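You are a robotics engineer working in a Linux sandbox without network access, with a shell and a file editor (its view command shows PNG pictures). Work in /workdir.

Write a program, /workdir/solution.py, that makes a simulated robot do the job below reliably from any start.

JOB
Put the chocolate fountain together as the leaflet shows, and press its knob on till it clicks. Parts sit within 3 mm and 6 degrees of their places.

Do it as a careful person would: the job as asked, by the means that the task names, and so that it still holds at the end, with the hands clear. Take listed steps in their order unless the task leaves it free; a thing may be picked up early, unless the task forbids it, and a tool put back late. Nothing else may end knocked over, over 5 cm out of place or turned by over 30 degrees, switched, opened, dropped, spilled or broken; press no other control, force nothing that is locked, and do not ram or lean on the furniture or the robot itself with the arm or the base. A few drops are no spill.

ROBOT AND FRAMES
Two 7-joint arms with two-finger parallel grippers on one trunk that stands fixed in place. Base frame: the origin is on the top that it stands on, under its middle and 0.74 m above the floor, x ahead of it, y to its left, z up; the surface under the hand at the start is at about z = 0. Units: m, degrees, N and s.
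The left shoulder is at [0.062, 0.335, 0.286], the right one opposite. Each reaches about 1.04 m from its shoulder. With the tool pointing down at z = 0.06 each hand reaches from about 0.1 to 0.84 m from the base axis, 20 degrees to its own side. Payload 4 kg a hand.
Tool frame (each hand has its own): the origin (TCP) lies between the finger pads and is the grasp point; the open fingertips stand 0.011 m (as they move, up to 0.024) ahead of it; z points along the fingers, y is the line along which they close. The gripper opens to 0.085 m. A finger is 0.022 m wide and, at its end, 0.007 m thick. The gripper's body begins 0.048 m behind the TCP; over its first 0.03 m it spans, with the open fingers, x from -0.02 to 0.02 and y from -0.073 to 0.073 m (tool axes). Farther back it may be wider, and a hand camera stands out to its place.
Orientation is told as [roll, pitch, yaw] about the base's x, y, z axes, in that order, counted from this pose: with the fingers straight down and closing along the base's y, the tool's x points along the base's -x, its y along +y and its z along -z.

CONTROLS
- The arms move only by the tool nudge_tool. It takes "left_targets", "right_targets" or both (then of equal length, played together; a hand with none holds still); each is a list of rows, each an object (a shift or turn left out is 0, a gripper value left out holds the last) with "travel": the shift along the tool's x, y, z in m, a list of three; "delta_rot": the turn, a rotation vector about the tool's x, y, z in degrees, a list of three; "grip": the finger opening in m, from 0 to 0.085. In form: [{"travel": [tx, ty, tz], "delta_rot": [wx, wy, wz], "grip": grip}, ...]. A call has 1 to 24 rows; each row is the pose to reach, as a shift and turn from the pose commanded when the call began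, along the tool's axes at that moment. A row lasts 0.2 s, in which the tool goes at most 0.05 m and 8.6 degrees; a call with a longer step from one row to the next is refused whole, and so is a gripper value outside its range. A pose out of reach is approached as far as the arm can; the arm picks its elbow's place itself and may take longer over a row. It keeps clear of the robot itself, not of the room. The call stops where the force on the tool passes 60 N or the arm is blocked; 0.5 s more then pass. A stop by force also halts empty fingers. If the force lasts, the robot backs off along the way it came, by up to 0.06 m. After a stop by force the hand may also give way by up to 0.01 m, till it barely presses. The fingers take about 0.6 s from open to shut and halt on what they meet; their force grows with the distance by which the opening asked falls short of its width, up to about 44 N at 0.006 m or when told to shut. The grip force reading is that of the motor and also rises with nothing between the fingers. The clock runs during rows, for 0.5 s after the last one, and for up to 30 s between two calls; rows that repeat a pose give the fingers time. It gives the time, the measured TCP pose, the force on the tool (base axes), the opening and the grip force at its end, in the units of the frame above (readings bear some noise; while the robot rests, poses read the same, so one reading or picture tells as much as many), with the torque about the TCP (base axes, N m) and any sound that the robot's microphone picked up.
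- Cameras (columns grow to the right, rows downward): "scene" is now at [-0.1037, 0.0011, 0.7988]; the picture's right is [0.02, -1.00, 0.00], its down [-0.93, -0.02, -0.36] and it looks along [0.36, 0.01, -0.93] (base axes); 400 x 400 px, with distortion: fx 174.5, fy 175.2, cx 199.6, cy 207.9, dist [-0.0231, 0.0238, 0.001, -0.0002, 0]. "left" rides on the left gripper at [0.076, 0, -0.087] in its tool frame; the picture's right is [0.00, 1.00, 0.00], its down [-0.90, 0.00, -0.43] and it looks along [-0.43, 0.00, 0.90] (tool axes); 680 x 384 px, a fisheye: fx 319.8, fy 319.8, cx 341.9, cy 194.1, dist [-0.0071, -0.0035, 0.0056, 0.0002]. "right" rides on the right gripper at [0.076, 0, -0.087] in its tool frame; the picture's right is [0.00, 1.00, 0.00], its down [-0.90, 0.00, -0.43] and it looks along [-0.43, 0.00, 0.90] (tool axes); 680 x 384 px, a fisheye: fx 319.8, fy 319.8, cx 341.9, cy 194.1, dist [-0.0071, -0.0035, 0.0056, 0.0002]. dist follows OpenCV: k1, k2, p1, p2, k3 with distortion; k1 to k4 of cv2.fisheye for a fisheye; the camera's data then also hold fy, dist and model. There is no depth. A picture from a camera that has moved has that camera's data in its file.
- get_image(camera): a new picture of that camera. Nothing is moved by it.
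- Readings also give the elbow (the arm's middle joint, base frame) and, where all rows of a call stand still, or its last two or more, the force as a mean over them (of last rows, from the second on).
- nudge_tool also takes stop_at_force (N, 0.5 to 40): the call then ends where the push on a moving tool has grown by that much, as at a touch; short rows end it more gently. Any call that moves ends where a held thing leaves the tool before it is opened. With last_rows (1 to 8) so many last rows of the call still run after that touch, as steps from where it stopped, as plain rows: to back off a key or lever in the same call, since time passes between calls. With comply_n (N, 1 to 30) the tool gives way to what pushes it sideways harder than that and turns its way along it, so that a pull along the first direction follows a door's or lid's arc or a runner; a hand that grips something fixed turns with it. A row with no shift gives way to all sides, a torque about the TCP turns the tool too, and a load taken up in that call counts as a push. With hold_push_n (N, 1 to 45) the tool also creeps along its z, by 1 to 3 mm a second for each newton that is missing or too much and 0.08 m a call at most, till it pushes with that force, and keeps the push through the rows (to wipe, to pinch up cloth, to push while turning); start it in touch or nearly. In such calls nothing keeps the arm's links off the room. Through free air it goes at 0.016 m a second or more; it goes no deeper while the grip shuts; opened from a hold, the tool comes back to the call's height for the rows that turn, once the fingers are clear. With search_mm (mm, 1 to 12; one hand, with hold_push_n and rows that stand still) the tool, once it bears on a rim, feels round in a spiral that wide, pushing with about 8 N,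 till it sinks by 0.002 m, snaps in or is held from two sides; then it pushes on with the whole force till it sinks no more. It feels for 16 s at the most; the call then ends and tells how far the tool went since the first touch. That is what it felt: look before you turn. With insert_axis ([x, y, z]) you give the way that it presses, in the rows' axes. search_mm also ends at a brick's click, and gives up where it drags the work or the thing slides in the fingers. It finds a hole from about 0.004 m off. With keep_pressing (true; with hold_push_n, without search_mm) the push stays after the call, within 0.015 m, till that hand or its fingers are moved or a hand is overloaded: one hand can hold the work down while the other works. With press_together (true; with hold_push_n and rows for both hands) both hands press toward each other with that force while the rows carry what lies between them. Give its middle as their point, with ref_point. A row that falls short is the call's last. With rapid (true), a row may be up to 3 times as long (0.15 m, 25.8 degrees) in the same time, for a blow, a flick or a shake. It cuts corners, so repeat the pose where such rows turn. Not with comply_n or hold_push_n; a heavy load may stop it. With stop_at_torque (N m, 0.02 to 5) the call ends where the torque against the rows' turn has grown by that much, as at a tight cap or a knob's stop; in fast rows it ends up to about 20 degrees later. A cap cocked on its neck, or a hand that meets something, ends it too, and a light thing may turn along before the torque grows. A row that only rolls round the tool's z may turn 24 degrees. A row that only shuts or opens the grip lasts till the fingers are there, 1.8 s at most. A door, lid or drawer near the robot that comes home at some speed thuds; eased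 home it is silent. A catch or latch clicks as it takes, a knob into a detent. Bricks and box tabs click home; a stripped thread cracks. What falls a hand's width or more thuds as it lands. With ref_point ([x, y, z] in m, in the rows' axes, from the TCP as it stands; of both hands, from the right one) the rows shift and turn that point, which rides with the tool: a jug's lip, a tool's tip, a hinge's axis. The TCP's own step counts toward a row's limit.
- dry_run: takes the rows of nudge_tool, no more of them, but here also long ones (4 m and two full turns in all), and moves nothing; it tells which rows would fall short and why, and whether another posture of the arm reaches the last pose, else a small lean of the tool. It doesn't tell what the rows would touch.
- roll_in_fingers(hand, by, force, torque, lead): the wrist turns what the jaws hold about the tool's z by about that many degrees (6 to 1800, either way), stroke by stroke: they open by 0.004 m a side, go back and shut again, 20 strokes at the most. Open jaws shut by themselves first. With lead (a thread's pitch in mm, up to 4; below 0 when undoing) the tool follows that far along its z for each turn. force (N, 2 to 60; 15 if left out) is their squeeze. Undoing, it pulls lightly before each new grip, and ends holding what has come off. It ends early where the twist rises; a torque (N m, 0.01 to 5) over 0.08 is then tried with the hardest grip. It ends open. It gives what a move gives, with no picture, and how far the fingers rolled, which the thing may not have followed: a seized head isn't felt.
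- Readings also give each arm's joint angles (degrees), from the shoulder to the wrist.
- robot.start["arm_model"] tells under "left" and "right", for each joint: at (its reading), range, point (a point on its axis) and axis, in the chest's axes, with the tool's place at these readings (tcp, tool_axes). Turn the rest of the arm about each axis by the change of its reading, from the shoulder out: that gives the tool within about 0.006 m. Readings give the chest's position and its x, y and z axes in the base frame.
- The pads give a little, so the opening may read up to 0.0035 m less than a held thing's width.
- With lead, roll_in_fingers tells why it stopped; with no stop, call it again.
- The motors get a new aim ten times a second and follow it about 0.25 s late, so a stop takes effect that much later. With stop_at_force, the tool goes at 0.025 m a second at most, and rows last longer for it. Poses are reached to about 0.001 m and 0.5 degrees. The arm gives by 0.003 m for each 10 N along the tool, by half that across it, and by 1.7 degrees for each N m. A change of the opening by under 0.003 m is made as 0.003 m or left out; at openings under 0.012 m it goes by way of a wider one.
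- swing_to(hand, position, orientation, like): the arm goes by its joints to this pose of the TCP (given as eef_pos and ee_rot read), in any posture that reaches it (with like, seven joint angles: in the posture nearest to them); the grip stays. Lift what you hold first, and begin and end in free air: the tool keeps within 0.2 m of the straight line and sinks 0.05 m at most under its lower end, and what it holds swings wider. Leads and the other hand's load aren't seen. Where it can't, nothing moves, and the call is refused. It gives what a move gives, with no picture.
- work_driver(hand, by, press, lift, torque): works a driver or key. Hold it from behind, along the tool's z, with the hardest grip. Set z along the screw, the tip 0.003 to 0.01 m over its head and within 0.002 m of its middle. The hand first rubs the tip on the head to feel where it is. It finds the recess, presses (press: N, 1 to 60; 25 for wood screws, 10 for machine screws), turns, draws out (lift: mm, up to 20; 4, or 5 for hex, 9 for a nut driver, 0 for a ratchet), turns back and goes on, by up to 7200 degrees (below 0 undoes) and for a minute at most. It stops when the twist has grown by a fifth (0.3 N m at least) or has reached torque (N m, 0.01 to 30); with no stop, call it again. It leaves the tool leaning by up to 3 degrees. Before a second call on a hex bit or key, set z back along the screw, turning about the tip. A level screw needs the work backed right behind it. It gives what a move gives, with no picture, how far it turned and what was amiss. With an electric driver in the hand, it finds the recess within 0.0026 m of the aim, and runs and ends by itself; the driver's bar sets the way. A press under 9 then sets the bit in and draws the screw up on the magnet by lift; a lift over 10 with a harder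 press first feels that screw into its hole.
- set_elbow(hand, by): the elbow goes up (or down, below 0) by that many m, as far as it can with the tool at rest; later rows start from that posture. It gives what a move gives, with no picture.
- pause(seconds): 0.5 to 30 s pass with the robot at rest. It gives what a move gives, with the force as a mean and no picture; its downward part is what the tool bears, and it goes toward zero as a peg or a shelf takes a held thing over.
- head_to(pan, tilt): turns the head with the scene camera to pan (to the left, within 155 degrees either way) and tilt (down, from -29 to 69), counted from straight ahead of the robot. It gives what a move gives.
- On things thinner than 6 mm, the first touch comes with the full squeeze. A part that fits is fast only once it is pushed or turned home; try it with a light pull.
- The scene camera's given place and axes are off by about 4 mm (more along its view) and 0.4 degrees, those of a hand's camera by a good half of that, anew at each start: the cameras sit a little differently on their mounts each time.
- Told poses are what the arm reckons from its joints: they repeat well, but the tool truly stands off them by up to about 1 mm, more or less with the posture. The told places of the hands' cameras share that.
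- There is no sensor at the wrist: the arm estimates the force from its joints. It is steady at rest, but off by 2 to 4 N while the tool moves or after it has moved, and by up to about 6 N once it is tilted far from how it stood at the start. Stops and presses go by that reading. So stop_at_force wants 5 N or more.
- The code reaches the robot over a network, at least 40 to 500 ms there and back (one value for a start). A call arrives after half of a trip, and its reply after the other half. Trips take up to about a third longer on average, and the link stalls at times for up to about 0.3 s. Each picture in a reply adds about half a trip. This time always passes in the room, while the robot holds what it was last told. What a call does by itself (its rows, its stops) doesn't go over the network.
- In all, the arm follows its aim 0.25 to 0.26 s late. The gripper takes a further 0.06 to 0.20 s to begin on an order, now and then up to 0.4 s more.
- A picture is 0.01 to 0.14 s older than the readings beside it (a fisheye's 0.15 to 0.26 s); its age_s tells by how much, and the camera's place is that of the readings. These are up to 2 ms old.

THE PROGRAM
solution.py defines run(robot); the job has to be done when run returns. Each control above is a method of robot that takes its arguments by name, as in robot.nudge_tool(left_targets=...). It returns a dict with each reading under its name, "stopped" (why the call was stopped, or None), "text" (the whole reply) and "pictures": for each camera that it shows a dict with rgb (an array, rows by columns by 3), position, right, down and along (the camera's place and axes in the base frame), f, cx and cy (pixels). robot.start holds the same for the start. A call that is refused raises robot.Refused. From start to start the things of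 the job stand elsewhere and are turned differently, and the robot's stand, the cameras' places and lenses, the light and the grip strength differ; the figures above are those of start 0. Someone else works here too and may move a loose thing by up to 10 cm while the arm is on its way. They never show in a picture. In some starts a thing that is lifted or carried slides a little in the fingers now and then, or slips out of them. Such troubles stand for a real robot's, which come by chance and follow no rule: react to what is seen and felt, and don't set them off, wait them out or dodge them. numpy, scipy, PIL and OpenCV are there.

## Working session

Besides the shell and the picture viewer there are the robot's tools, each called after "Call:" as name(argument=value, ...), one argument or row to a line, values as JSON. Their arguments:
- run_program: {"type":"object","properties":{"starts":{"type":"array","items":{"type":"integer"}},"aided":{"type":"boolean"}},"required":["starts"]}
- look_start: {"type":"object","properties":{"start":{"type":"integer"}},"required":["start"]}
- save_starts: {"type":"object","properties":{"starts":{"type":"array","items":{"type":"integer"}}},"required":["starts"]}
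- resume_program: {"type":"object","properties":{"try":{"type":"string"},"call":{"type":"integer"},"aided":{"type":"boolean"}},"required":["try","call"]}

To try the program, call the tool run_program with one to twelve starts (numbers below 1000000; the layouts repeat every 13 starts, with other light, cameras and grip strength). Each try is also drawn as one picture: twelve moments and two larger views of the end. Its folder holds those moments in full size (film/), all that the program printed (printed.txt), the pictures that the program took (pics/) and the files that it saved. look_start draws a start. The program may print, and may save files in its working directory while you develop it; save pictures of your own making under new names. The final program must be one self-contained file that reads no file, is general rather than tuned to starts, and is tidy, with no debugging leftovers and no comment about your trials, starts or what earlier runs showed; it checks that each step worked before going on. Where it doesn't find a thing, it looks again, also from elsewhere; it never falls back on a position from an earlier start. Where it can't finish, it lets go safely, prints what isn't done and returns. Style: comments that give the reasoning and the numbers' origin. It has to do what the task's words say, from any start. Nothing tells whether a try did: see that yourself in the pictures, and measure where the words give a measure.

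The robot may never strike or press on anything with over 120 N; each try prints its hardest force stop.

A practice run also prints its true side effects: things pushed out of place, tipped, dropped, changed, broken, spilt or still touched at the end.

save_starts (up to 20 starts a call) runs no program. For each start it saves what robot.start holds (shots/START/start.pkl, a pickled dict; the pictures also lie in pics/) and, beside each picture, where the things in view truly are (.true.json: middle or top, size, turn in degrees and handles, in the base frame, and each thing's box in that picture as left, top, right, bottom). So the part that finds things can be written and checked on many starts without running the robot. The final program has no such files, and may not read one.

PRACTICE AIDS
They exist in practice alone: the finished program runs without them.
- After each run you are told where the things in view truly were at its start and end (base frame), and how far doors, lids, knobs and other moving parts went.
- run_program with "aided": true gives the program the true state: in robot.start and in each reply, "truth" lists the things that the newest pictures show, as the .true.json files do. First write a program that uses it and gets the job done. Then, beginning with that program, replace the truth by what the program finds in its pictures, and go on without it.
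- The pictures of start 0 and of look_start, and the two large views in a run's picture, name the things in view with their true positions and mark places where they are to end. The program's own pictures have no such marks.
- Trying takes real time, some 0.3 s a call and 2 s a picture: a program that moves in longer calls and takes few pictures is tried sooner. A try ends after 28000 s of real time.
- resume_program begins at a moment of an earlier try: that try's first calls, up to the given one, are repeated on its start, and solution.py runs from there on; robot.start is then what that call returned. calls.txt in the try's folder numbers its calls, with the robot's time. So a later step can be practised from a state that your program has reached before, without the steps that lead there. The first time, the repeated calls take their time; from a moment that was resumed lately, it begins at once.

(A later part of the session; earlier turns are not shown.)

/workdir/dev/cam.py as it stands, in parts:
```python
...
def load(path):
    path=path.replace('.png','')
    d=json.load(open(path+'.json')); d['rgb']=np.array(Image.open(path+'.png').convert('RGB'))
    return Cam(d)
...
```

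```bash
cd /workdir; ls; ls dev runs; cat dev/p_head.py; cat dev/p_motion.py
```

```text
dev
pics
runs
shots
solution.py
start0
dev:
ba.py
base0.py
base1.py
cal0.pkl
cam.py
cfit.py
kin.py
mont.py
p_head.py
p_motion.py
pr.sh
pred.py
room.py
rz.py
shots.py
t1.py
t2.py
v1.py
v2.py

runs:
002_start0
003_start0
004_start0
005_start0
"""Puts the chocolate fountain together as its leaflet shows."""
from dataclasses import dataclass, field

import cv2
import numpy as np
from scipy.optimize import least_squares
from scipy.spatial.transform import Rotation

UP = np.array([0.0, 0.0, 1.0])
FINGERS_DOWN = np.diag([-1.0, 1.0, -1.0])
CAMERA_IN_TOOL = np.array([0.076, 0.0, -0.087])
WIDE_OPEN = 0.085


class Stuck(Exception):
    """The job cannot go on."""


# ---------------------------------------------------------------------------
# Poses. A pose is [x, y, z, bearing, lean]. The bearing is the side on which
# the hand's camera stands (degrees from the base's x). The lean turns the hand
# about its closing line, so the pads stay parallel to an upright part; below 0
# the wrist leans away from the camera, which then stands over the part.
# ---------------------------------------------------------------------------

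def heading(bearing):
    angle = np.radians(bearing)
    return np.stack([np.cos(angle), np.sin(angle), 0 * angle], -1)


def attitude(bearing, lean):
    """The tool's axes, as columns."""
    out = heading(bearing)
    lean = np.radians(lean)[..., None]
    x = np.cos(lean) * out - np.sin(lean) * UP
    z = -np.sin(lean) * out - np.cos(lean) * UP
    return np.stack([x, np.cross(z, x), z], -1)


def axes_of(pose):
    return attitude(pose[..., 3], pose[..., 4])


def shifted(pose, by):
    return pose + np.concatenate([by, np.zeros(np.shape(by)[:-1] + (2,))], -1)


def at_height(pose, z):
    return shifted(pose, (z - pose[..., 2:3]) * UP)


def fingertip(width):
    """How far the tips stand ahead of the TCP: they swing on 0.057 m links."""
    return 0.0247 - 0.057 * (1 - np.sqrt(1 - (width / 0.114 - 0.087) ** 2))


def box_points(x, y, z, pitch=0.008):
    """Points on the faces of a box given by three ranges."""
    ticks = [np.linspace(a, b, 1 + int(np.ceil(abs(b - a) / pitch))) for a, b in (x, y, z)]
    grid = np.stack(np.meshgrid(*ticks, indexing='ij'), -1)
    skin = np.ones(grid.shape[:3], bool)
    skin[1:-1, 1:-1, 1:-1] = False
    return grid[skin]


def ring_points(radius, heights, count=20):
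    ring = radius * heading(np.arange(count) * 360.0 / count)
    return np.concatenate([ring + z * UP for z in heights])


def finger_boxes(width):
    """Pad, finger and links of both fingers, as ranges in the tool frame."""
    tip, half = fingertip(width), width / 2
    one = [((-0.011, 0.011), (half, half + 0.008), (tip - 0.022, tip)),
           ((-0.011, 0.011), (half, half + 0.014), (tip - 0.038, tip - 0.022)),
           ((-0.016, 0.016), (half + 0.003, half + 0.030), (tip - 0.058, tip - 0.038)),
           ((-0.020, 0.020), (min(half, 0.02), 0.063 + 0.12 * width), (-0.048, tip - 0.058))]
    return one + [(x, (-y[1], -y[0]), z) for x, y, z in one]


def hand_points(width):
    """The hand's skin. The body is as specified; the camera, its bracket and
    the housing opposite are as the other hand's camera sees them."""
    body = [((-0.020, 0.020), (-0.073, 0.073), (-0.095, -0.048)),
            ((-0.062, -0.030), (-0.025, 0.025), (-0.126, -0.084)),
            ((0.062, 0.098), (-0.020, 0.020), (-0.120, -0.086)),
            ((0.036, 0.062), (-0.012, 0.012), (-0.130, -0.106))]
    return np.concatenate([box_points(*box) for box in finger_boxes(width) + body]
                          + [ring_points(0.042, np.arange(-0.2, -0.09, 0.015))])


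# ---------------------------------------------------------------------------
# What the arms must keep clear of
# ---------------------------------------------------------------------------

# The furniture round the table, as boxes (low corner, high corner), read off
# the head camera's pictures: the wall, its shelves, the counter on the right,
# and the back of the table, where cloths lie.
FURNITURE = np.array([[[0.650, -1, -1], [2, 1, 2]],
                      [[0.440, -0.5, 0.575], [2, 0.65, 2]],
                      [[0.050, -2, -1], [2, -0.515, 0.17]],
                      [[0.400, -1, -1], [2, 1, 0.08]]])
# The robot's own fixed parts, as upright cylinders (x, y, radius, top): the
# arms' feet and the head's mast with its bracket.
FIXTURES = np.array([[0.06, 0.33, 0.056, 0.2], [0.06, -0.33, 0.056, 0.2],
                     [-0.045, 0.0, 0.05, 1.0], [0.0, 0.0, 0.055, 0.15], [0.05, 0.0, 0.035, 0.135]])
LINK_RADIUS = 0.055


def gap_to_cylinders(points, cylinders):
    if not len(cylinders):
        return np.ones(points.shape[:-1])
    x, y, z = (points[..., k, None] for k in range(3))
    beside = np.hypot(x - cylinders[:, 0], y - cylinders[:, 1]) - cylinders[:, 2]
    return np.maximum(beside, z - cylinders[:, 3]).min(-1)


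def gap_to_room(points):
    spot = points[..., None, :]
    beyond = np.maximum(FURNITURE[:, 0] - spot, spot - FURNITURE[:, 1])
    boxes = np.linalg.norm(np.maximum(beyond, 0), axis=-1).min(-1)
    # The leaflet (0.42 m wide, 0.265 m high) leans back by 25 degrees at the
    # middle of the table's back; 3 cm all round allow for how it was put down.
    x, y, z = np.moveaxis(points, -1, 0)
    leaflet = np.maximum.reduce([0.91 * (0.39 - x) + 0.42 * z, np.abs(y) - 0.26, z - 0.28])
    return np.minimum(boxes, leaflet)


def hand_gap(poses, skin, cylinders):
    """The least gap between the hand and everything else, for each pose."""
    points = poses[..., None, :3] + skin @ np.swapaxes(axes_of(poses), -1, -2)
    cylinders = np.concatenate([cylinders, FIXTURES])
    return np.minimum(gap_to_cylinders(points, cylinders), gap_to_room(points)).min(-1)


# ---------------------------------------------------------------------------
# One arm: its kinematics, and its moves
# ---------------------------------------------------------------------------

class Arm:
    SWIVELS = (-45.0, -30.0, -15.0, 0.0, 15.0, 30.0, 45.0)

    def __init__(self, robot, side):
        self.robot, self.side = robot, side
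        self.sign = 1.0 if side == 'left' else -1.0
        model = robot.start['arm_model'][side]
        chest = np.array(robot.start['chest position'])
        self.model_at = np.array(model['at'])
        self.limits = np.array(model['range']).T
        self.model_points = np.array(model['point']) + chest
        self.model_axes = np.array(model['axis'])
        self.model_axes /= np.linalg.norm(self.model_axes, axis=1)[:, None]
        self.model_tcp = np.array(model['tcp']) + chest
        self.model_tool = np.array(model['tool_axes']).T
        _, self.zero_tool, points, self.zero_axes = (a[0] for a in self.chain(np.zeros((1, 7))))
        self.shoulder = points[1]
        self.upper = points[3, 2] - points[1, 2]
        self.fore = points[5, 2] - points[3, 2]
        self.hand = np.linalg.norm(self.model_tcp - self.model_points[5])
        self.mount = np.zeros(6)
        self.read(robot.start)
        self.aim_here()

    # -- kinematics, each for many postures at once

    def chain(self, joints):
        """TCP, tool axes, and each joint's point and axis."""
        turn = np.broadcast_to(np.eye(3), (len(joints), 3, 3))
        shift = np.zeros((len(joints), 3))
        points, axes = [], []
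        for k, (point, axis) in enumerate(zip(self.model_points, self.model_axes)):
            points.append(turn @ point + shift)
            axes.append(turn @ axis)
            angle = np.radians(joints[:, k] - self.model_at[k])
            turn = turn @ Rotation.from_rotvec(angle[:, None] * axis).as_matrix()
            shift = points[-1] - turn @ point
        return (turn @ self.model_tcp + shift, turn @ self.model_tool,
                np.stack(points, 1), np.stack(axes, 1))

    def follow(self, joints, poses, rounds=2):
        """The postures that reach the poses with the least joint motion, which
        is how the robot picks its elbow's place."""
        wanted = axes_of(poses)
        for _ in range(rounds):
            tcp, tool, points, axes = self.chain(joints)
            twist = 0.5 * np.cross(tool, wanted, axis=1).sum(2)
            miss = np.concatenate([poses[:, :3] - tcp, twist], 1)
            slope = np.concatenate([np.cross(axes, tcp[:, None] - points), axes], 2)
            normal = np.swapaxes(slope, 1, 2) @ slope + 1e-5 * np.eye(6)
            step = (slope @ np.linalg.solve(normal, miss[..., None]))[..., 0]
            joints = joints + np.degrees(np.clip(step, -0.5, 0.5))
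        return joints

    def postures(self, poses, swivels):
        """Postures for the poses, the elbow swung by so much from straight up."""
        tool = axes_of(poses)
        line = poses[:, :3] - self.hand * tool[:, :, 2] - self.shoulder
        span = np.linalg.norm(line, axis=1, keepdims=True)
        line = line / span
        span = np.clip(span, self.upper - self.fore + 0.01, self.upper + self.fore - 0.001)
        along = (self.upper ** 2 - self.fore ** 2 + span ** 2) / (2 * span)
        level = np.cross(UP, line)
        level /= np.linalg.norm(level, axis=1, keepdims=True) + 1e-9
        swivels = np.radians(swivels)[:, None]
        out = np.cos(swivels) * np.cross(line, level) + np.sin(swivels) * level
        elbow = along * line + np.sqrt(self.upper ** 2 - along ** 2) * out
        upper, fore = elbow / self.upper, (span * line - elbow) / self.fore
        hinge = np.cross(upper, fore)
        hinge /= np.linalg.norm(hinge, axis=1, keepdims=True)
        upper_axes, fore_axes = (np.stack([np.cross(hinge, z), hinge, z], -1) for z in (upper, fore))
        first = self.zyz(upper_axes)
        leans_back = np.abs(first[:, 2]) > 90
        first[leans_back] = first[leans_back] * [1, -1, 1] + [180, 0, 180]
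        bend = np.degrees(np.arccos((upper * fore).sum(1, keepdims=True)))
        last = self.zyz(np.swapaxes(fore_axes, 1, 2) @ tool @ self.zero_tool.T)
        joints = np.concatenate([first, bend, last], 1) * np.sign(self.zero_axes[:, 1:].sum(1))
        return self.follow((joints + 180) % 360 - 180, poses, 3)

    @staticmethod
    def zyz(turn):
        return np.degrees(np.stack([np.arctan2(turn[:, 1, 2], turn[:, 0, 2]),
                                    np.arccos(np.clip(turn[:, 2, 2], -1, 1)),
                                    np.arctan2(turn[:, 2, 1], -turn[:, 2, 0])], 1))

    def link_points(self, joints):
        """Points along the links, from the upper arm's middle to the gripper."""
        tcp, _, points, _ = self.chain(joints)
        shoulder, elbow, wrist = points[:, 1], points[:, 3], points[:, 5]
        spans = [(shoulder, elbow, (0.5, 0.75)), (elbow, wrist, (0, 0.2, 0.4, 0.6, 0.8)),
                 (wrist, tcp, (0, 0.15, 0.3))]
        return np.stack([a + t * (b - a) for a, b, parts in spans for t in parts], 1), tcp

    def ease(self, joints, cylinders, others, poses=None):
        """Rates postures: 1 with 5 cm round the links and 15 degrees to spare
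        in every joint, 0 at 1 cm or 3 degrees, and below 0 if not to be used."""
        links, tcp = self.link_points(joints)
        gap = np.minimum(gap_to_room(links), gap_to_cylinders(links, np.concatenate([cylinders, FIXTURES])))
        apart = np.linalg.norm(links[:, :, None] - others, axis=-1).min(-1) - 1.5 * LINK_RADIUS
        gap = np.minimum(gap, apart).min(1) - LINK_RADIUS
        spare = np.minimum(joints - self.limits[0], self.limits[1] - joints).min(1)
        # A nearly straight elbow is as awkward as a joint at its stop.
        spare = np.minimum(spare, joints[:, 3] - 20)
        rating = np.minimum(np.minimum((gap - 0.01) / 0.04, (spare - 3) / 12), 1)
        if poses is not None:
            rating[np.linalg.norm(tcp - poses[:, :3], axis=1) > 0.005] = -1
        return rating

    # -- readings

    def read(self, reply):
        side = self.side
        self.reply = reply
        self.position = np.array(reply[side + '_eef_pos'])
        turn = Rotation.from_euler('xyz', reply[side + '_ee_rot'], degrees=True)
        self.axes = turn.as_matrix() @ FINGERS_DOWN
        self.force = np.array(reply[side + '_contact_force'])
        self.width = reply[side + '_gripper_width']
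        self.squeeze = reply[side + '_gripper_force']
        self.joints = np.array(reply[side + '_joint angles'])
        self.stopped = reply['stopped']

    def aim_here(self):
        """Takes the measured pose as the commanded one, as the robot does after a stop."""
        self.aim_position, self.aim_axes = self.position, self.axes
        bearing = np.degrees(np.arctan2(-self.axes[0, 1], self.axes[1, 1]) + np.pi)
        lean = np.degrees(np.arctan2(-self.axes[2, 0], -self.axes[2, 2]))
        self.pose = np.r_[self.position, bearing, lean]

    def aim_at(self, pose):
        self.pose, self.aim_position, self.aim_axes = pose, pose[:3], axes_of(pose)

    # -- moves. Rows count from the commanded pose, so that is kept track of:
    # counting from the measured one would add each move's error to the next.

    def move(self, goal, step=0.04, grip=None, **options):
        """Goes straight to a pose. Tells whether it got there without a stop."""
        start, way = self.pose, goal - self.pose
        way[3] = (way[3] + 180) % 360 - 180
        # 6 degrees a row stays under the 8.6 allowed and within half a turn a call.
        count = int(np.ceil(max(np.linalg.norm(way[:3]) / step, np.hypot(*way[3:]) / 6, 1)))
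        path = start + np.linspace(0, 1, count + 1)[1:, None] * way
        for part in np.array_split(path, int(np.ceil(count / 24))):
            travel = (part[:, :3] - self.aim_position) @ self.aim_axes
            turns = Rotation.from_matrix(self.aim_axes.T @ axes_of(part)).as_rotvec(degrees=True)
            rows = [{'travel': a.tolist(), 'delta_rot': b.tolist()} for a, b in zip(travel, turns)]
            if grip is not None:
                rows[0]['grip'] = float(grip)
            self.read(self.robot.nudge_tool(**{self.side + '_targets': rows}, **options))
            if self.stopped and "on the row's line" in self.stopped:
                done = (self.position - start[:3]) @ way[:3] / max(way[:3] @ way[:3], 1e-12)
                self.aim_at(start + done * way)
            elif self.stopped:
                self.aim_here()
            else:
                self.aim_at(part[-1])
            if self.stopped:
                return False
        return np.linalg.norm(self.position - goal[:3]) < 0.005

    def grip(self, width):
        rows = [{'travel': [0.0, 0.0, 0.0], 'grip': float(width)}]
        self.read(self.robot.nudge_tool(**{self.side + '_targets': rows}))

    def swing(self, pose, joints):
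        """Goes by the joints to a pose, in a given posture."""
        angles = Rotation.from_matrix(axes_of(pose) @ FINGERS_DOWN).as_euler('xyz', degrees=True)
        try:
            self.read(self.robot.swing_to(hand=self.side, position=pose[:3].tolist(),
                                          orientation=angles.tolist(), like=joints.tolist()))
        except self.robot.Refused:
            return False
        if self.stopped:
            self.aim_here()
        else:
            self.aim_at(pose)
        return not self.stopped
```

```bash
cd /workdir; cat dev/cam.py dev/base1.py dev/cfit.py dev/shots.py dev/pr.sh; cat solution.py | tail -120
```

```text
import numpy as np, json, cv2
from PIL import Image
class Cam:
    def __init__(s, d):
        s.p=np.array(d['position'],float); R=np.array([d['right'],d['down'],d['along']],float)
        u,_,vt=np.linalg.svd(R); s.R=u@vt
        s.f=np.array([d['f'],d['fy']]); s.c=np.array([d['cx'],d['cy']]); s.k=np.array(d['dist']); s.fish=d['model']=='fisheye'
        s.rgb=d.get('rgb')
    def project(s,P):
        q=(np.asarray(P,float)-s.p)@s.R.T
        if s.fish:
            r=np.hypot(q[...,0],q[...,1])+1e-12; t=np.arctan2(r,q[...,2]); t2=t*t
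            d=t*(1+t2*(s.k[0]+t2*(s.k[1]+t2*(s.k[2]+t2*s.k[3]))))
            return q[...,:2]*(d/r)[...,None]*s.f+s.c
        x=q[...,0]/q[...,2]; y=q[...,1]/q[...,2]; r2=x*x+y*y; k1,k2,p1,p2,k3=s.k
        g=1+r2*(k1+r2*(k2+r2*k3))
        return np.stack([x*g+2*p1*x*y+p2*(r2+2*x*x), y*g+p1*(r2+2*y*y)+2*p2*x*y],-1)*s.f+s.c
    def ray(s,uv):
        m=(np.asarray(uv,float)-s.c)/s.f; d=np.linalg.norm(m,axis=-1)+1e-12; t=d.copy()
        for _ in range(8):
            t2=t*t; t=d/(1+t2*(s.k[0]+t2*(s.k[1]+t2*(s.k[2]+t2*s.k[3]))))
        q=np.concatenate([m*(np.sin(t)/d)[...,None],np.cos(t)[...,None]],-1)
        return q@s.R
def load(path):
    path=path.replace('.png','')
    d=json.load(open(path+'.json')); d['rgb']=np.array(Image.open(path+'.png').convert('RGB'))
    return Cam(d)
def plane_view(c, origin, eu, ev, ulim, vlim, res=0.0002, gamma=1.0, grid=0.01):
    u=np.arange(ulim[0],ulim[1],res); v=np.arange(vlim[1],vlim[0],-res)
    U,V=np.meshgrid(u,v); P=np.array(origin)+U[...,None]*np.array(eu)+V[...,None]*np.array(ev)
    uv=c.project(P).astype(np.float32)
    im=cv2.remap(c.rgb,uv[...,0],uv[...,1],cv2.INTER_CUBIC)
    im=(255*(im/255.)**gamma).astype(np.uint8)
    if grid:
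        for a in np.arange(np.ceil(ulim[0]/grid)*grid,ulim[1],grid):
            x=int(round((a-ulim[0])/res)); im[::6,min(x,im.shape[1]-1)]=(0,255,255); cv2.putText(im,'%d'%round(a*1000),(x+2,12),0,0.35,(255,255,0),1)
        for a in np.arange(np.ceil(vlim[0]/grid)*grid,vlim[1],grid):
            y=int(round((vlim[1]-a)/res)); im[min(y,im.shape[0]-1),::6]=(0,255,255); cv2.putText(im,'%d'%round(a*1000),(2,y-2),0,0.35,(255,255,0),1)
    return im
def side_view(c, xy, rlim, zlim, **k):
    d=np.array([xy[0]-c.p[0],xy[1]-c.p[1],0]); d/=np.linalg.norm(d)
    return plane_view(c,[xy[0],xy[1],0],[d[1],-d[0],0],[0,0,1],(-rlim,rlim),zlim,**k)
def hcat(ims):
    h=max(i.shape[0] for i in ims)
    return np.hstack([np.pad(i,((0,h-i.shape[0]),(0,4),(0,0))) for i in ims])
def vcat(ims):
    w=max(i.shape[1] for i in ims)
    return np.vstack([np.pad(i,((0,4),(0,w-i.shape[1]),(0,0))) for i in ims])
def save(im,p): Image.fromarray(im).save(p)
import numpy as np, cv2, pickle, time, json
from scipy.spatial.transform import Rotation as Rot
R0 = np.diag([-1.0, 1.0, -1.0])
CAM = np.array([0.076, 0, -0.087])
def rot(roll=0, pitch=0, yaw=0):
    return Rot.from_euler('xyz', [roll, pitch, yaw], degrees=True).as_matrix() @ R0
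def euler(R):
    return [float(a) for a in Rot.from_matrix(R @ R0).as_euler('xyz', degrees=True)]
def att(b, t):
    b, t = np.radians([b, t]); h = np.array([np.cos(b), np.sin(b), 0]); up = np.array([0, 0, 1.])
    x = np.cos(t) * h - np.sin(t) * up; z = -np.sin(t) * h - np.cos(t) * up
    return np.column_stack([x, np.cross(z, x), z])
def hd(b): return np.array([np.cos(np.radians(b)), np.sin(np.radians(b)), 0])
LOG = []
class Arm:
    def __init__(s, robot, side):
        s.r = robot; s.side = side; s.take(robot.start, 'init')
    def take(s, o, tag=''):
        s.last = o; k = s.side
        s.p = np.array(o[k + '_eef_pos']); s.R = rot(*o[k + '_ee_rot']); s.F = np.array(o[k + '_contact_force']); s.w = o[k + '_gripper_width']
        extra = [l for l in o['text'].split('\n') if not l.startswith(('left', 'right', 'chest', 'head', 't:', 'truth'))]
        print(k[0], tag, 't', o['t'], s.p, o[k + '_ee_rot'], 'F', s.F, 'w', s.w, o[k + '_gripper_force'], 'J', np.round(o[k + '_joint angles']).astype(int), o['stopped'] or '', extra or '')
        return o
    def rows(s, p, R, step=0.045, astep=8.0, grip=None, n=None):
        d = s.R.T @ (np.array(p) - s.p); w = Rot.from_matrix(s.R.T @ R).as_rotvec(degrees=True)
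        n = n or max(1, int(np.ceil(max(np.linalg.norm(d) / step, np.linalg.norm(w) / astep))))
        rows = [dict(travel=list(map(float, d * k / n)), delta_rot=list(map(float, w * k / n))) for k in range(1, n + 1)]
        if grip is not None:
            for r in rows: r['grip'] = grip
        return rows
    def go(s, p, R=None, grip=None, step=0.045, astep=8.0, hold=0, **kw):
        R = s.R if R is None else R
        p = np.array(p, float)
        rows = s.rows(p, R, step, astep, grip)
        if len(rows) + hold > 24:
            w = Rot.from_matrix(s.R.T @ R).as_rotvec()
            o = s.go((s.p + p) / 2, s.R @ Rot.from_rotvec(w / 2).as_matrix(), grip, step, astep, **kw)
            if o['stopped']: return o
            return s.go(p, R, grip, step, astep, hold, **kw)
        rows += [rows[-1]] * hold
        o = s.r.nudge_tool(**{s.side + '_targets': rows}, **kw)
        return s.take(o, 'go %s' % p.round(4))
    def fine(s, p, R=None, **k):
        R = s.R if R is None else R
        s.go(p, R, **k)
        for _ in range(2):
            if np.linalg.norm(s.p - p) < 0.0004: break
            s.go(p, R)
    def still(s, n=1, grip=None, **kw):
        row = dict(travel=[0, 0, 0])
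        if grip is not None: row['grip'] = grip
        return s.take(s.r.nudge_tool(**{s.side + '_targets': [row] * n}, **kw), 'still')
    def swing(s, p, R, like):
        return s.take(s.r.swing_to(hand=s.side, position=list(map(float, p)), orientation=euler(R), like=list(map(float, like))), 'swing')
    def cam_to(s, c, R, **k): return s.go(np.array(c) - R @ CAM, R, **k)
    def pic(s, name):
        o = s.r.get_image(camera=s.side); d = dict(o['pictures'][s.side]); d.update(tcp=s.p.copy(), Rt=s.R.copy(), w=s.w, side=s.side, truth=o.get('truth'))
        pickle.dump(d, open('shot_%s.pkl' % name, 'wb'))
        return o
def truth(o):
    t = o.get('truth'); 
    if isinstance(t, dict): t = t['things']
    return [(x['name'], x['centre'], x.get('tilt')) for x in t if x['name'] not in ('leaflet', 'checked napkin')]
import sys; sys.path.insert(0,'dev')
from shots import *
from scipy.optimize import least_squares
from scipy.spatial.transform import Rotation as Rot
from scipy.ndimage import map_coordinates
def corrected(d,x):
    c=Cam(d); c.p=c.p+c.R.T@x[:3]; c.R=Rot.from_rotvec(x[3:]).as_matrix().T@c.R; return c
def grads(rgb,s=0.8):
    f=cv2.GaussianBlur(rgb.astype(np.float32),(0,0),s)
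    gx=cv2.Sobel(f,cv2.CV_32F,1,0,ksize=1)/2; gy=cv2.Sobel(f,cv2.CV_32F,0,1,ksize=1)/2
    return gx,gy
MASK=np.ones((384,680),bool); MASK[238:,50:250]=0; MASK[238:,435:640]=0
yy,xx=np.mgrid[:384,:680]; MASK[np.hypot(xx-342,yy-194)>330]=0; MASK[:4]=0; MASK[-4:]=0
def samp(im,uv):
    sh=uv.shape[:-1]; m=uv.reshape(-1,1,2).astype(np.float32)
    out=[cv2.remap(im,m[i:i+30000,:,0],m[i:i+30000,:,1],cv2.INTER_CUBIC) for i in range(0,len(m),30000)]
    return np.concatenate(out).reshape(sh+im.shape[2:])
def ok(uv):
    u=np.clip(np.round(uv[...,0]).astype(int),0,679); v=np.clip(np.round(uv[...,1]).astype(int),0,383); return MASK[v,u]
def circ(c,xy,r,z,a):
    P=np.stack([xy[0]+r*np.cos(a),xy[1]+r*np.sin(a),z+0*a],-1); uv=c.project(P)
    P2=np.stack([xy[0]+r*np.cos(a+.01),xy[1]+r*np.sin(a+.01),z+0*a],-1); t=c.project(P2)-uv; t/=np.linalg.norm(t,axis=-1,keepdims=True)
    return uv,np.stack([t[...,1],-t[...,0]],-1)
def edges(G,uv,n,w):
    s=np.arange(-w,w+.01,.25); q=uv[:,None]+s[None,:,None]*n[:,None]
    g=np.linalg.norm(samp(G[0],q)*n[:,None,0:1]+samp(G[1],q)*n[:,None,1:2],axis=-1)
    pk=np.zeros_like(g,bool); pk[:,1:-1]=(g[:,1:-1]>g[:,2:])&(g[:,1:-1]>=g[:,:-2])
    sc=np.where(pk,np.sqrt(g)*np.exp(-0.5*(s/w*1.3)**2),0); k=np.clip(sc.argmax(1),1,len(s)-2); i=np.arange(len(k))
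    a,b,c=g[i,k-1],g[i,k],g[i,k+1]; off=s[k]+.25*np.clip(0.5*(a-c)/(a-2*b+c-1e-9),-.5,.5)
    good=(sc.max(1)>0)&(b>5)&ok(uv)
    return uv+off[:,None]*n,good,b
POS=dict(base=(0.155,0.06),seal=(0.155,0.197),basin=(0.235,0.352),col=(0.23,0.197),s1=(0.155,-0.153),s2=(0.155,-0.219),s3=(0.155,-0.285),crown=(0.155,-0.353),large=(0.283,-0.188),mid=(0.295,-0.318),small=(0.227,-0.39),knob=(0.21,-0.288),auger=(0.305,0.197))
def names(a): return [f'{a}base{k}' for k in range(4 if a=='R' else 0,12)]+[f'{a}b{k}' for k in range(10 if a=='R' else 9)]
if __name__=='__main__':
    CI=[('seal',.022,.02),('basin',.088,.042),('col',.016,.18),('crown',.028,.038),('large',.06,.01),('mid',.048,.01),('small',.036,.01)]+[(s,.0205,.032) for s in ('s1','s2','s3')]+[(s,.0167,.046) for s in ('large','mid','small')]
    X={}
    for a in 'RL':
        ds=[sh('003',m) for m in names(a)]; Gs=[grads(d['rgb']) for d in ds]
        x=np.array([0,.0013,0,0,0,0.]) if a=='R' else np.array([-.003,.001,-.003,.003,.004,0])
        for w in (5,4,3,3,2,2,1.5,1.5):
            obs=[]
            for i,d in enumerate(ds):
                c=corrected(d,x)
                for nme,r,z in CI:
                    if np.linalg.norm(np.r_[POS[nme],z]-c.p)>0.36: continue
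                    an=np.linspace(0,2*np.pi,72,endpoint=False); uv,n=circ(c,POS[nme],r,z,an); e,g,b=edges(Gs[i],uv,n,w)
                    if g.sum()>20: obs.append((i,nme,r,z,an[g],e[g],n[g]))
            def res(x):
                cs=[corrected(d,x) for d in ds]
                return np.concatenate([np.sum((circ(cs[i],POS[nme],r,z,an)[0]-e)*n,1) for i,nme,r,z,an,e,n in obs])
            x=least_squares(res,x,loss='cauchy',f_scale=w/3,x_scale=[1e-3]*3+[3e-3]*3).x
            print(a,w,len(obs),np.median(abs(res(x))).round(3),(x[:3]*1000).round(2),np.degrees(x[3:]).round(3))
        X[a]=x
    pickle.dump(X,open('dev/cal0.pkl','wb'))
import sys,pickle,glob,os; sys.path.insert(0,'dev')
from cam import *
def sh(run,name): 
    f=glob.glob(f'runs/{run}*/**/shot_{name}.pkl',recursive=True)[0]
    return pickle.load(open(f,'rb'))
def sheet(run,names,out,cols=3,scale=1.0,gamma=1.0):
    ims=[]
    for n in names:
        im=np.ascontiguousarray(sh(run,n)['rgb'][::-1,::-1]); im=cv2.resize(im,None,fx=scale,fy=scale,interpolation=cv2.INTER_CUBIC if scale>1 else cv2.INTER_AREA)
        im=(255*(im/255.)**gamma).astype(np.uint8)
        cv2.putText(im,n,(4,14),0,0.5,(255,255,0),1); ims.append(im)
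    save(vcat([hcat(ims[i:i+cols]) for i in range(0,len(ims),cols)]),out)
if __name__=='__main__':
    sheet(sys.argv[1],sys.argv[4:],'pics/s.png',int(sys.argv[2]),float(sys.argv[3]))
#!/bin/bash
# compact view of a run's print
sed -E -e "s/\[\('choc.*//; s/\['stops so far: [0-9]+'\]//; s/'stops so far: [0-9]+',?//; s/the force on the tool changed by as much as was asked; the commanded pose now lies on the row's line, as far along as the tool got/FORCE/g; s/ +/ /g" runs/$1*/printed.txt | cut -c1-${2:-200}
import numpy as np, cv2, pickle, time, json
from scipy.spatial.transform import Rotation as Rot
R0 = np.diag([-1.0, 1.0, -1.0])
CAM = np.array([0.076, 0, -0.087])
def rot(roll=0, pitch=0, yaw=0):
    return Rot.from_euler('xyz', [roll, pitch, yaw], degrees=True).as_matrix() @ R0
def euler(R):
    return [float(a) for a in Rot.from_matrix(R @ R0).as_euler('xyz', degrees=True)]
def att(b, t):
    b, t = np.radians([b, t]); h = np.array([np.cos(b), np.sin(b), 0]); up = np.array([0, 0, 1.])
    x = np.cos(t) * h - np.sin(t) * up; z = -np.sin(t) * h - np.cos(t) * up
    return np.column_stack([x, np.cross(z, x), z])
def hd(b): return np.array([np.cos(np.radians(b)), np.sin(np.radians(b)), 0])
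LOG = []
class Arm:
    def __init__(s, robot, side):
        s.r = robot; s.side = side; s.take(robot.start, 'init')
    def take(s, o, tag=''):
        s.last = o; k = s.side
        s.p = np.array(o[k + '_eef_pos']); s.R = rot(*o[k + '_ee_rot']); s.F = np.array(o[k + '_contact_force']); s.w = o[k + '_gripper_width']
        extra = [l for l in o['text'].split('\n') if not l.startswith(('left', 'right', 'chest', 'head', 't:', 'truth'))]
        print(k[0], tag, 't', o['t'], s.p, o[k + '_ee_rot'], 'F', s.F, 'w', s.w, o[k + '_gripper_force'], 'J', np.round(o[k + '_joint angles']).astype(int), o['stopped'] or '', extra or '')
        return o
    def rows(s, p, R, step=0.045, astep=8.0, grip=None, n=None):
        d = s.R.T @ (np.array(p) - s.p); w = Rot.from_matrix(s.R.T @ R).as_rotvec(degrees=True)
        n = n or max(1, int(np.ceil(max(np.linalg.norm(d) / step, np.linalg.norm(w) / astep))))
        rows = [dict(travel=list(map(float, d * k / n)), delta_rot=list(map(float, w * k / n))) for k in range(1, n + 1)]
        if grip is not None:
            for r in rows: r['grip'] = grip
        return rows
    def go(s, p, R=None, grip=None, step=0.045, astep=8.0, hold=0, **kw):
        R = s.R if R is None else R
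        p = np.array(p, float)
        rows = s.rows(p, R, step, astep, grip)
        if len(rows) + hold > 24:
            w = Rot.from_matrix(s.R.T @ R).as_rotvec()
            o = s.go((s.p + p) / 2, s.R @ Rot.from_rotvec(w / 2).as_matrix(), grip, step, astep, **kw)
            if o['stopped']: return o
            return s.go(p, R, grip, step, astep, hold, **kw)
        rows += [rows[-1]] * hold
        o = s.r.nudge_tool(**{s.side + '_targets': rows}, **kw)
        return s.take(o, 'go %s' % p.round(4))
    def fine(s, p, R=None, **k):
        R = s.R if R is None else R
        s.go(p, R, **k)
        for _ in range(2):
            if np.linalg.norm(s.p - p) < 0.0004: break
            s.go(p, R)
    def still(s, n=1, grip=None, **kw):
        row = dict(travel=[0, 0, 0])
        if grip is not None: row['grip'] = grip
        return s.take(s.r.nudge_tool(**{s.side + '_targets': [row] * n}, **kw), 'still')
    def swing(s, p, R, like):
        return s.take(s.r.swing_to(hand=s.side, position=list(map(float, p)), orientation=euler(R), like=list(map(float, like))), 'swing')
    def cam_to(s, c, R, **k): return s.go(np.array(c) - R @ CAM, R, **k)
    def pic(s, name):
        o = s.r.get_image(camera=s.side); d = dict(o['pictures'][s.side]); d.update(tcp=s.p.copy(), Rt=s.R.copy(), w=s.w, side=s.side, truth=o.get('truth'))
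        pickle.dump(d, open('shot_%s.pkl' % name, 'wb'))
        return o
def truth(o):
    t = o.get('truth'); 
    if isinstance(t, dict): t = t['things']
    return [(x['name'], x['centre'], x.get('tilt')) for x in t if x['name'] not in ('leaflet', 'checked napkin')]
def run(robot):
    L = Arm(robot, 'left'); R = Arm(robot, 'right')
    def head(p, t, n):
        robot.head_to(pan=p, tilt=t); o = robot.get_image(camera='scene'); pickle.dump(dict(o['pictures']['scene']), open('shot_%s.pkl' % n, 'wb'))
    head(0, 0, 'h0'); head(-60, 25, 'h1'); head(60, 25, 'h2'); head(0, 35, 'h3')
    L.swing([0.33, 0.36, 0.32], att(200, 0), [-30, 10, -40, 105, 0, 75, 140]); print(L.last['text']); head(0, 10, 'h4')
    L.swing([0.33, 0.36, 0.32], att(200, 0), [-30, 10, -40, 105, 0, 75, 140]); head(0, 10, 'h5')
    R.swing([0.22, 0.0, 0.3], att(135, -40), [20, 10, -30, 105, 0, 75, 120])
    # commanded-pose tracking
    p0 = np.array([0.22, 0, 0.3]); Q = att(135, -40); c = np.zeros(3)
    def step(d, n=1, hold=0):
        d = np.array(d, float) / 1000
        rows = [dict(travel=list(map(float, Q.T @ d * k / n))) for k in range(1, n + 1)]
        o = robot.nudge_tool(right_targets=rows + rows[-1:] * hold); c[:] += d
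        p, Rm = np.array(o['right_eef_pos']), rot(*o['right_ee_rot'])
        print('step', d * 1000, n, hold, 'err', ((p - p0 - c) * 1000).round(1), Rot.from_matrix(Rm @ Q.T).as_rotvec(degrees=True).round(1), o['right_contact_force'])
    for _ in range(3): step([0, 0, 0])
    for _ in range(6): step([0.3, 0, 0])
    for _ in range(6): step([-0.3, 0, 0])
    for _ in range(4): step([0, 1, 0])
    for _ in range(4): step([0, -1, 0])
    for _ in range(4): step([0, 0, -3])
    for _ in range(4): step([0, 0, -10], 4)
    for _ in range(3): step([0, 0, -10], 4, 4)
    step([0, 0, 82], 3); step([0, 0, 0], 1, 5); step([0, 0, -40], 1); step([0, 0, 0], 1, 5)
    for _ in range(6): step([0, 0, -1])
```

View /workdir/start0/pics/000_scene.png

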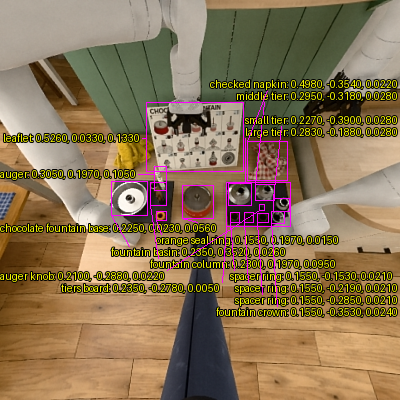

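```bash
cd /workdir; ls runs/003_start0 runs/004_start0 | head -120; cat dev/t2.py; python3 -c "
import pickle
s=pickle.load(open('shots/0/start.pkl','rb'))
print(s.keys()); print(s['arm_model']['left']['range'])"
```

```text
runs/003_start0:
calls.txt
film
film.png
pics
printed.txt
shot_Lb0.pkl
shot_Lb1.pkl
shot_Lb2.pkl
shot_Lb3.pkl
shot_Lb4.pkl
shot_Lb5.pkl
shot_Lb6.pkl
shot_Lb7.pkl
shot_Lb8.pkl
shot_Lbase0.pkl
shot_Lbase1.pkl
shot_Lbase10.pkl
shot_Lbase11.pkl
shot_Lbase2.pkl
shot_Lbase3.pkl
shot_Lbase4.pkl
shot_Lbase5.pkl
shot_Lbase6.pkl
shot_Lbase7.pkl
shot_Lbase8.pkl
shot_Lbase9.pkl
shot_Lhome.pkl
shot_Rb0.pkl
shot_Rb1.pkl
shot_Rb2.pkl
shot_Rb3.pkl
shot_Rb4.pkl
shot_Rb5.pkl
shot_Rb6.pkl
shot_Rb7.pkl
shot_Rb8.pkl
shot_Rb9.pkl
shot_Rbase0.pkl
shot_Rbase1.pkl
shot_Rbase10.pkl
shot_Rbase11.pkl
shot_Rbase2.pkl
shot_Rbase3.pkl
shot_Rbase4.pkl
shot_Rbase5.pkl
shot_Rbase6.pkl
shot_Rbase7.pkl
shot_Rbase8.pkl
shot_Rbase9.pkl
shot_Rhome.pkl
shot_seeR0.pkl
shot_seeR1.pkl
shot_seeR2.pkl
solution.py

runs/004_start0:
calls.txt
film
film.png
pics
printed.txt
shot_auger_at.pkl
shot_auger_down.pkl
shot_auger_grip.pkl
shot_auger_hover.pkl
shot_auger_left.pkl
shot_auger_pre.pkl
shot_auger_up.pkl
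shot_basin_at.pkl
shot_basin_down.pkl
shot_basin_grip.pkl
shot_basin_hover.pkl
shot_basin_left.pkl
shot_basin_pre.pkl
shot_basin_up.pkl
shot_column_at.pkl
shot_column_down.pkl
shot_column_down2.pkl
shot_column_grip.pkl
shot_column_hover.pkl
shot_column_left.pkl
shot_column_pre.pkl
shot_column_up.pkl
shot_seal_at.pkl
shot_seal_down.pkl
shot_seal_grip.pkl
shot_seal_hover.pkl
shot_seal_left.pkl
shot_seal_pre.pkl
shot_seal_up.pkl
solution.py
import pickle,time
exec(open('dev/p_head.py').read()+open('dev/p_motion.py').read())
class R: start=pickle.load(open('shots/0/start.pkl','rb'))
for side in ('left','right'):
    a=Arm(R,side); print(a.pose,a.upper,a.fore,a.hand)
    P=np.array([[.3,a.sign*.2,.3,180+a.sign*30,-20]]*7); t=time.time(); q=a.postures(P,np.array(a.SWIVELS)); print(q.round(), a.ease(q,np.zeros((0,4)),np.array([[5,5,5.]]),P).round(2),time.time()-t)
print(len(hand_points(.05)))
dict_keys(['stopped', 'text', 't', 'left_eef_pos', 'left_ee_rot', 'left_contact_force', 'left_moment', 'left_gripper_width', 'left_gripper_force', 'left_joint angles', 'left_elbow', 'right_eef_pos', 'right_ee_rot', 'right_contact_force', 'right_moment', 'right_gripper_width', 'right_gripper_force', 'right_joint angles', 'right_elbow', 'chest position', 'chest axes', 'head pan, tilt', 'pictures', 'arm_model'])
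[[-175.0, 175.0], [-126.0, 126.0], [-175.0, 175.0], [2.0, 145.0], [-175.0, 175.0], [-117.0, 117.0], [-175.0, 175.0]]
```

```bash
cd /workdir; python3 dev/shots.py 003 2 1.0 Rb0 Rb3 Lb0 Lb3 Lbase2 Rbase6
```

```text
(no output)
```

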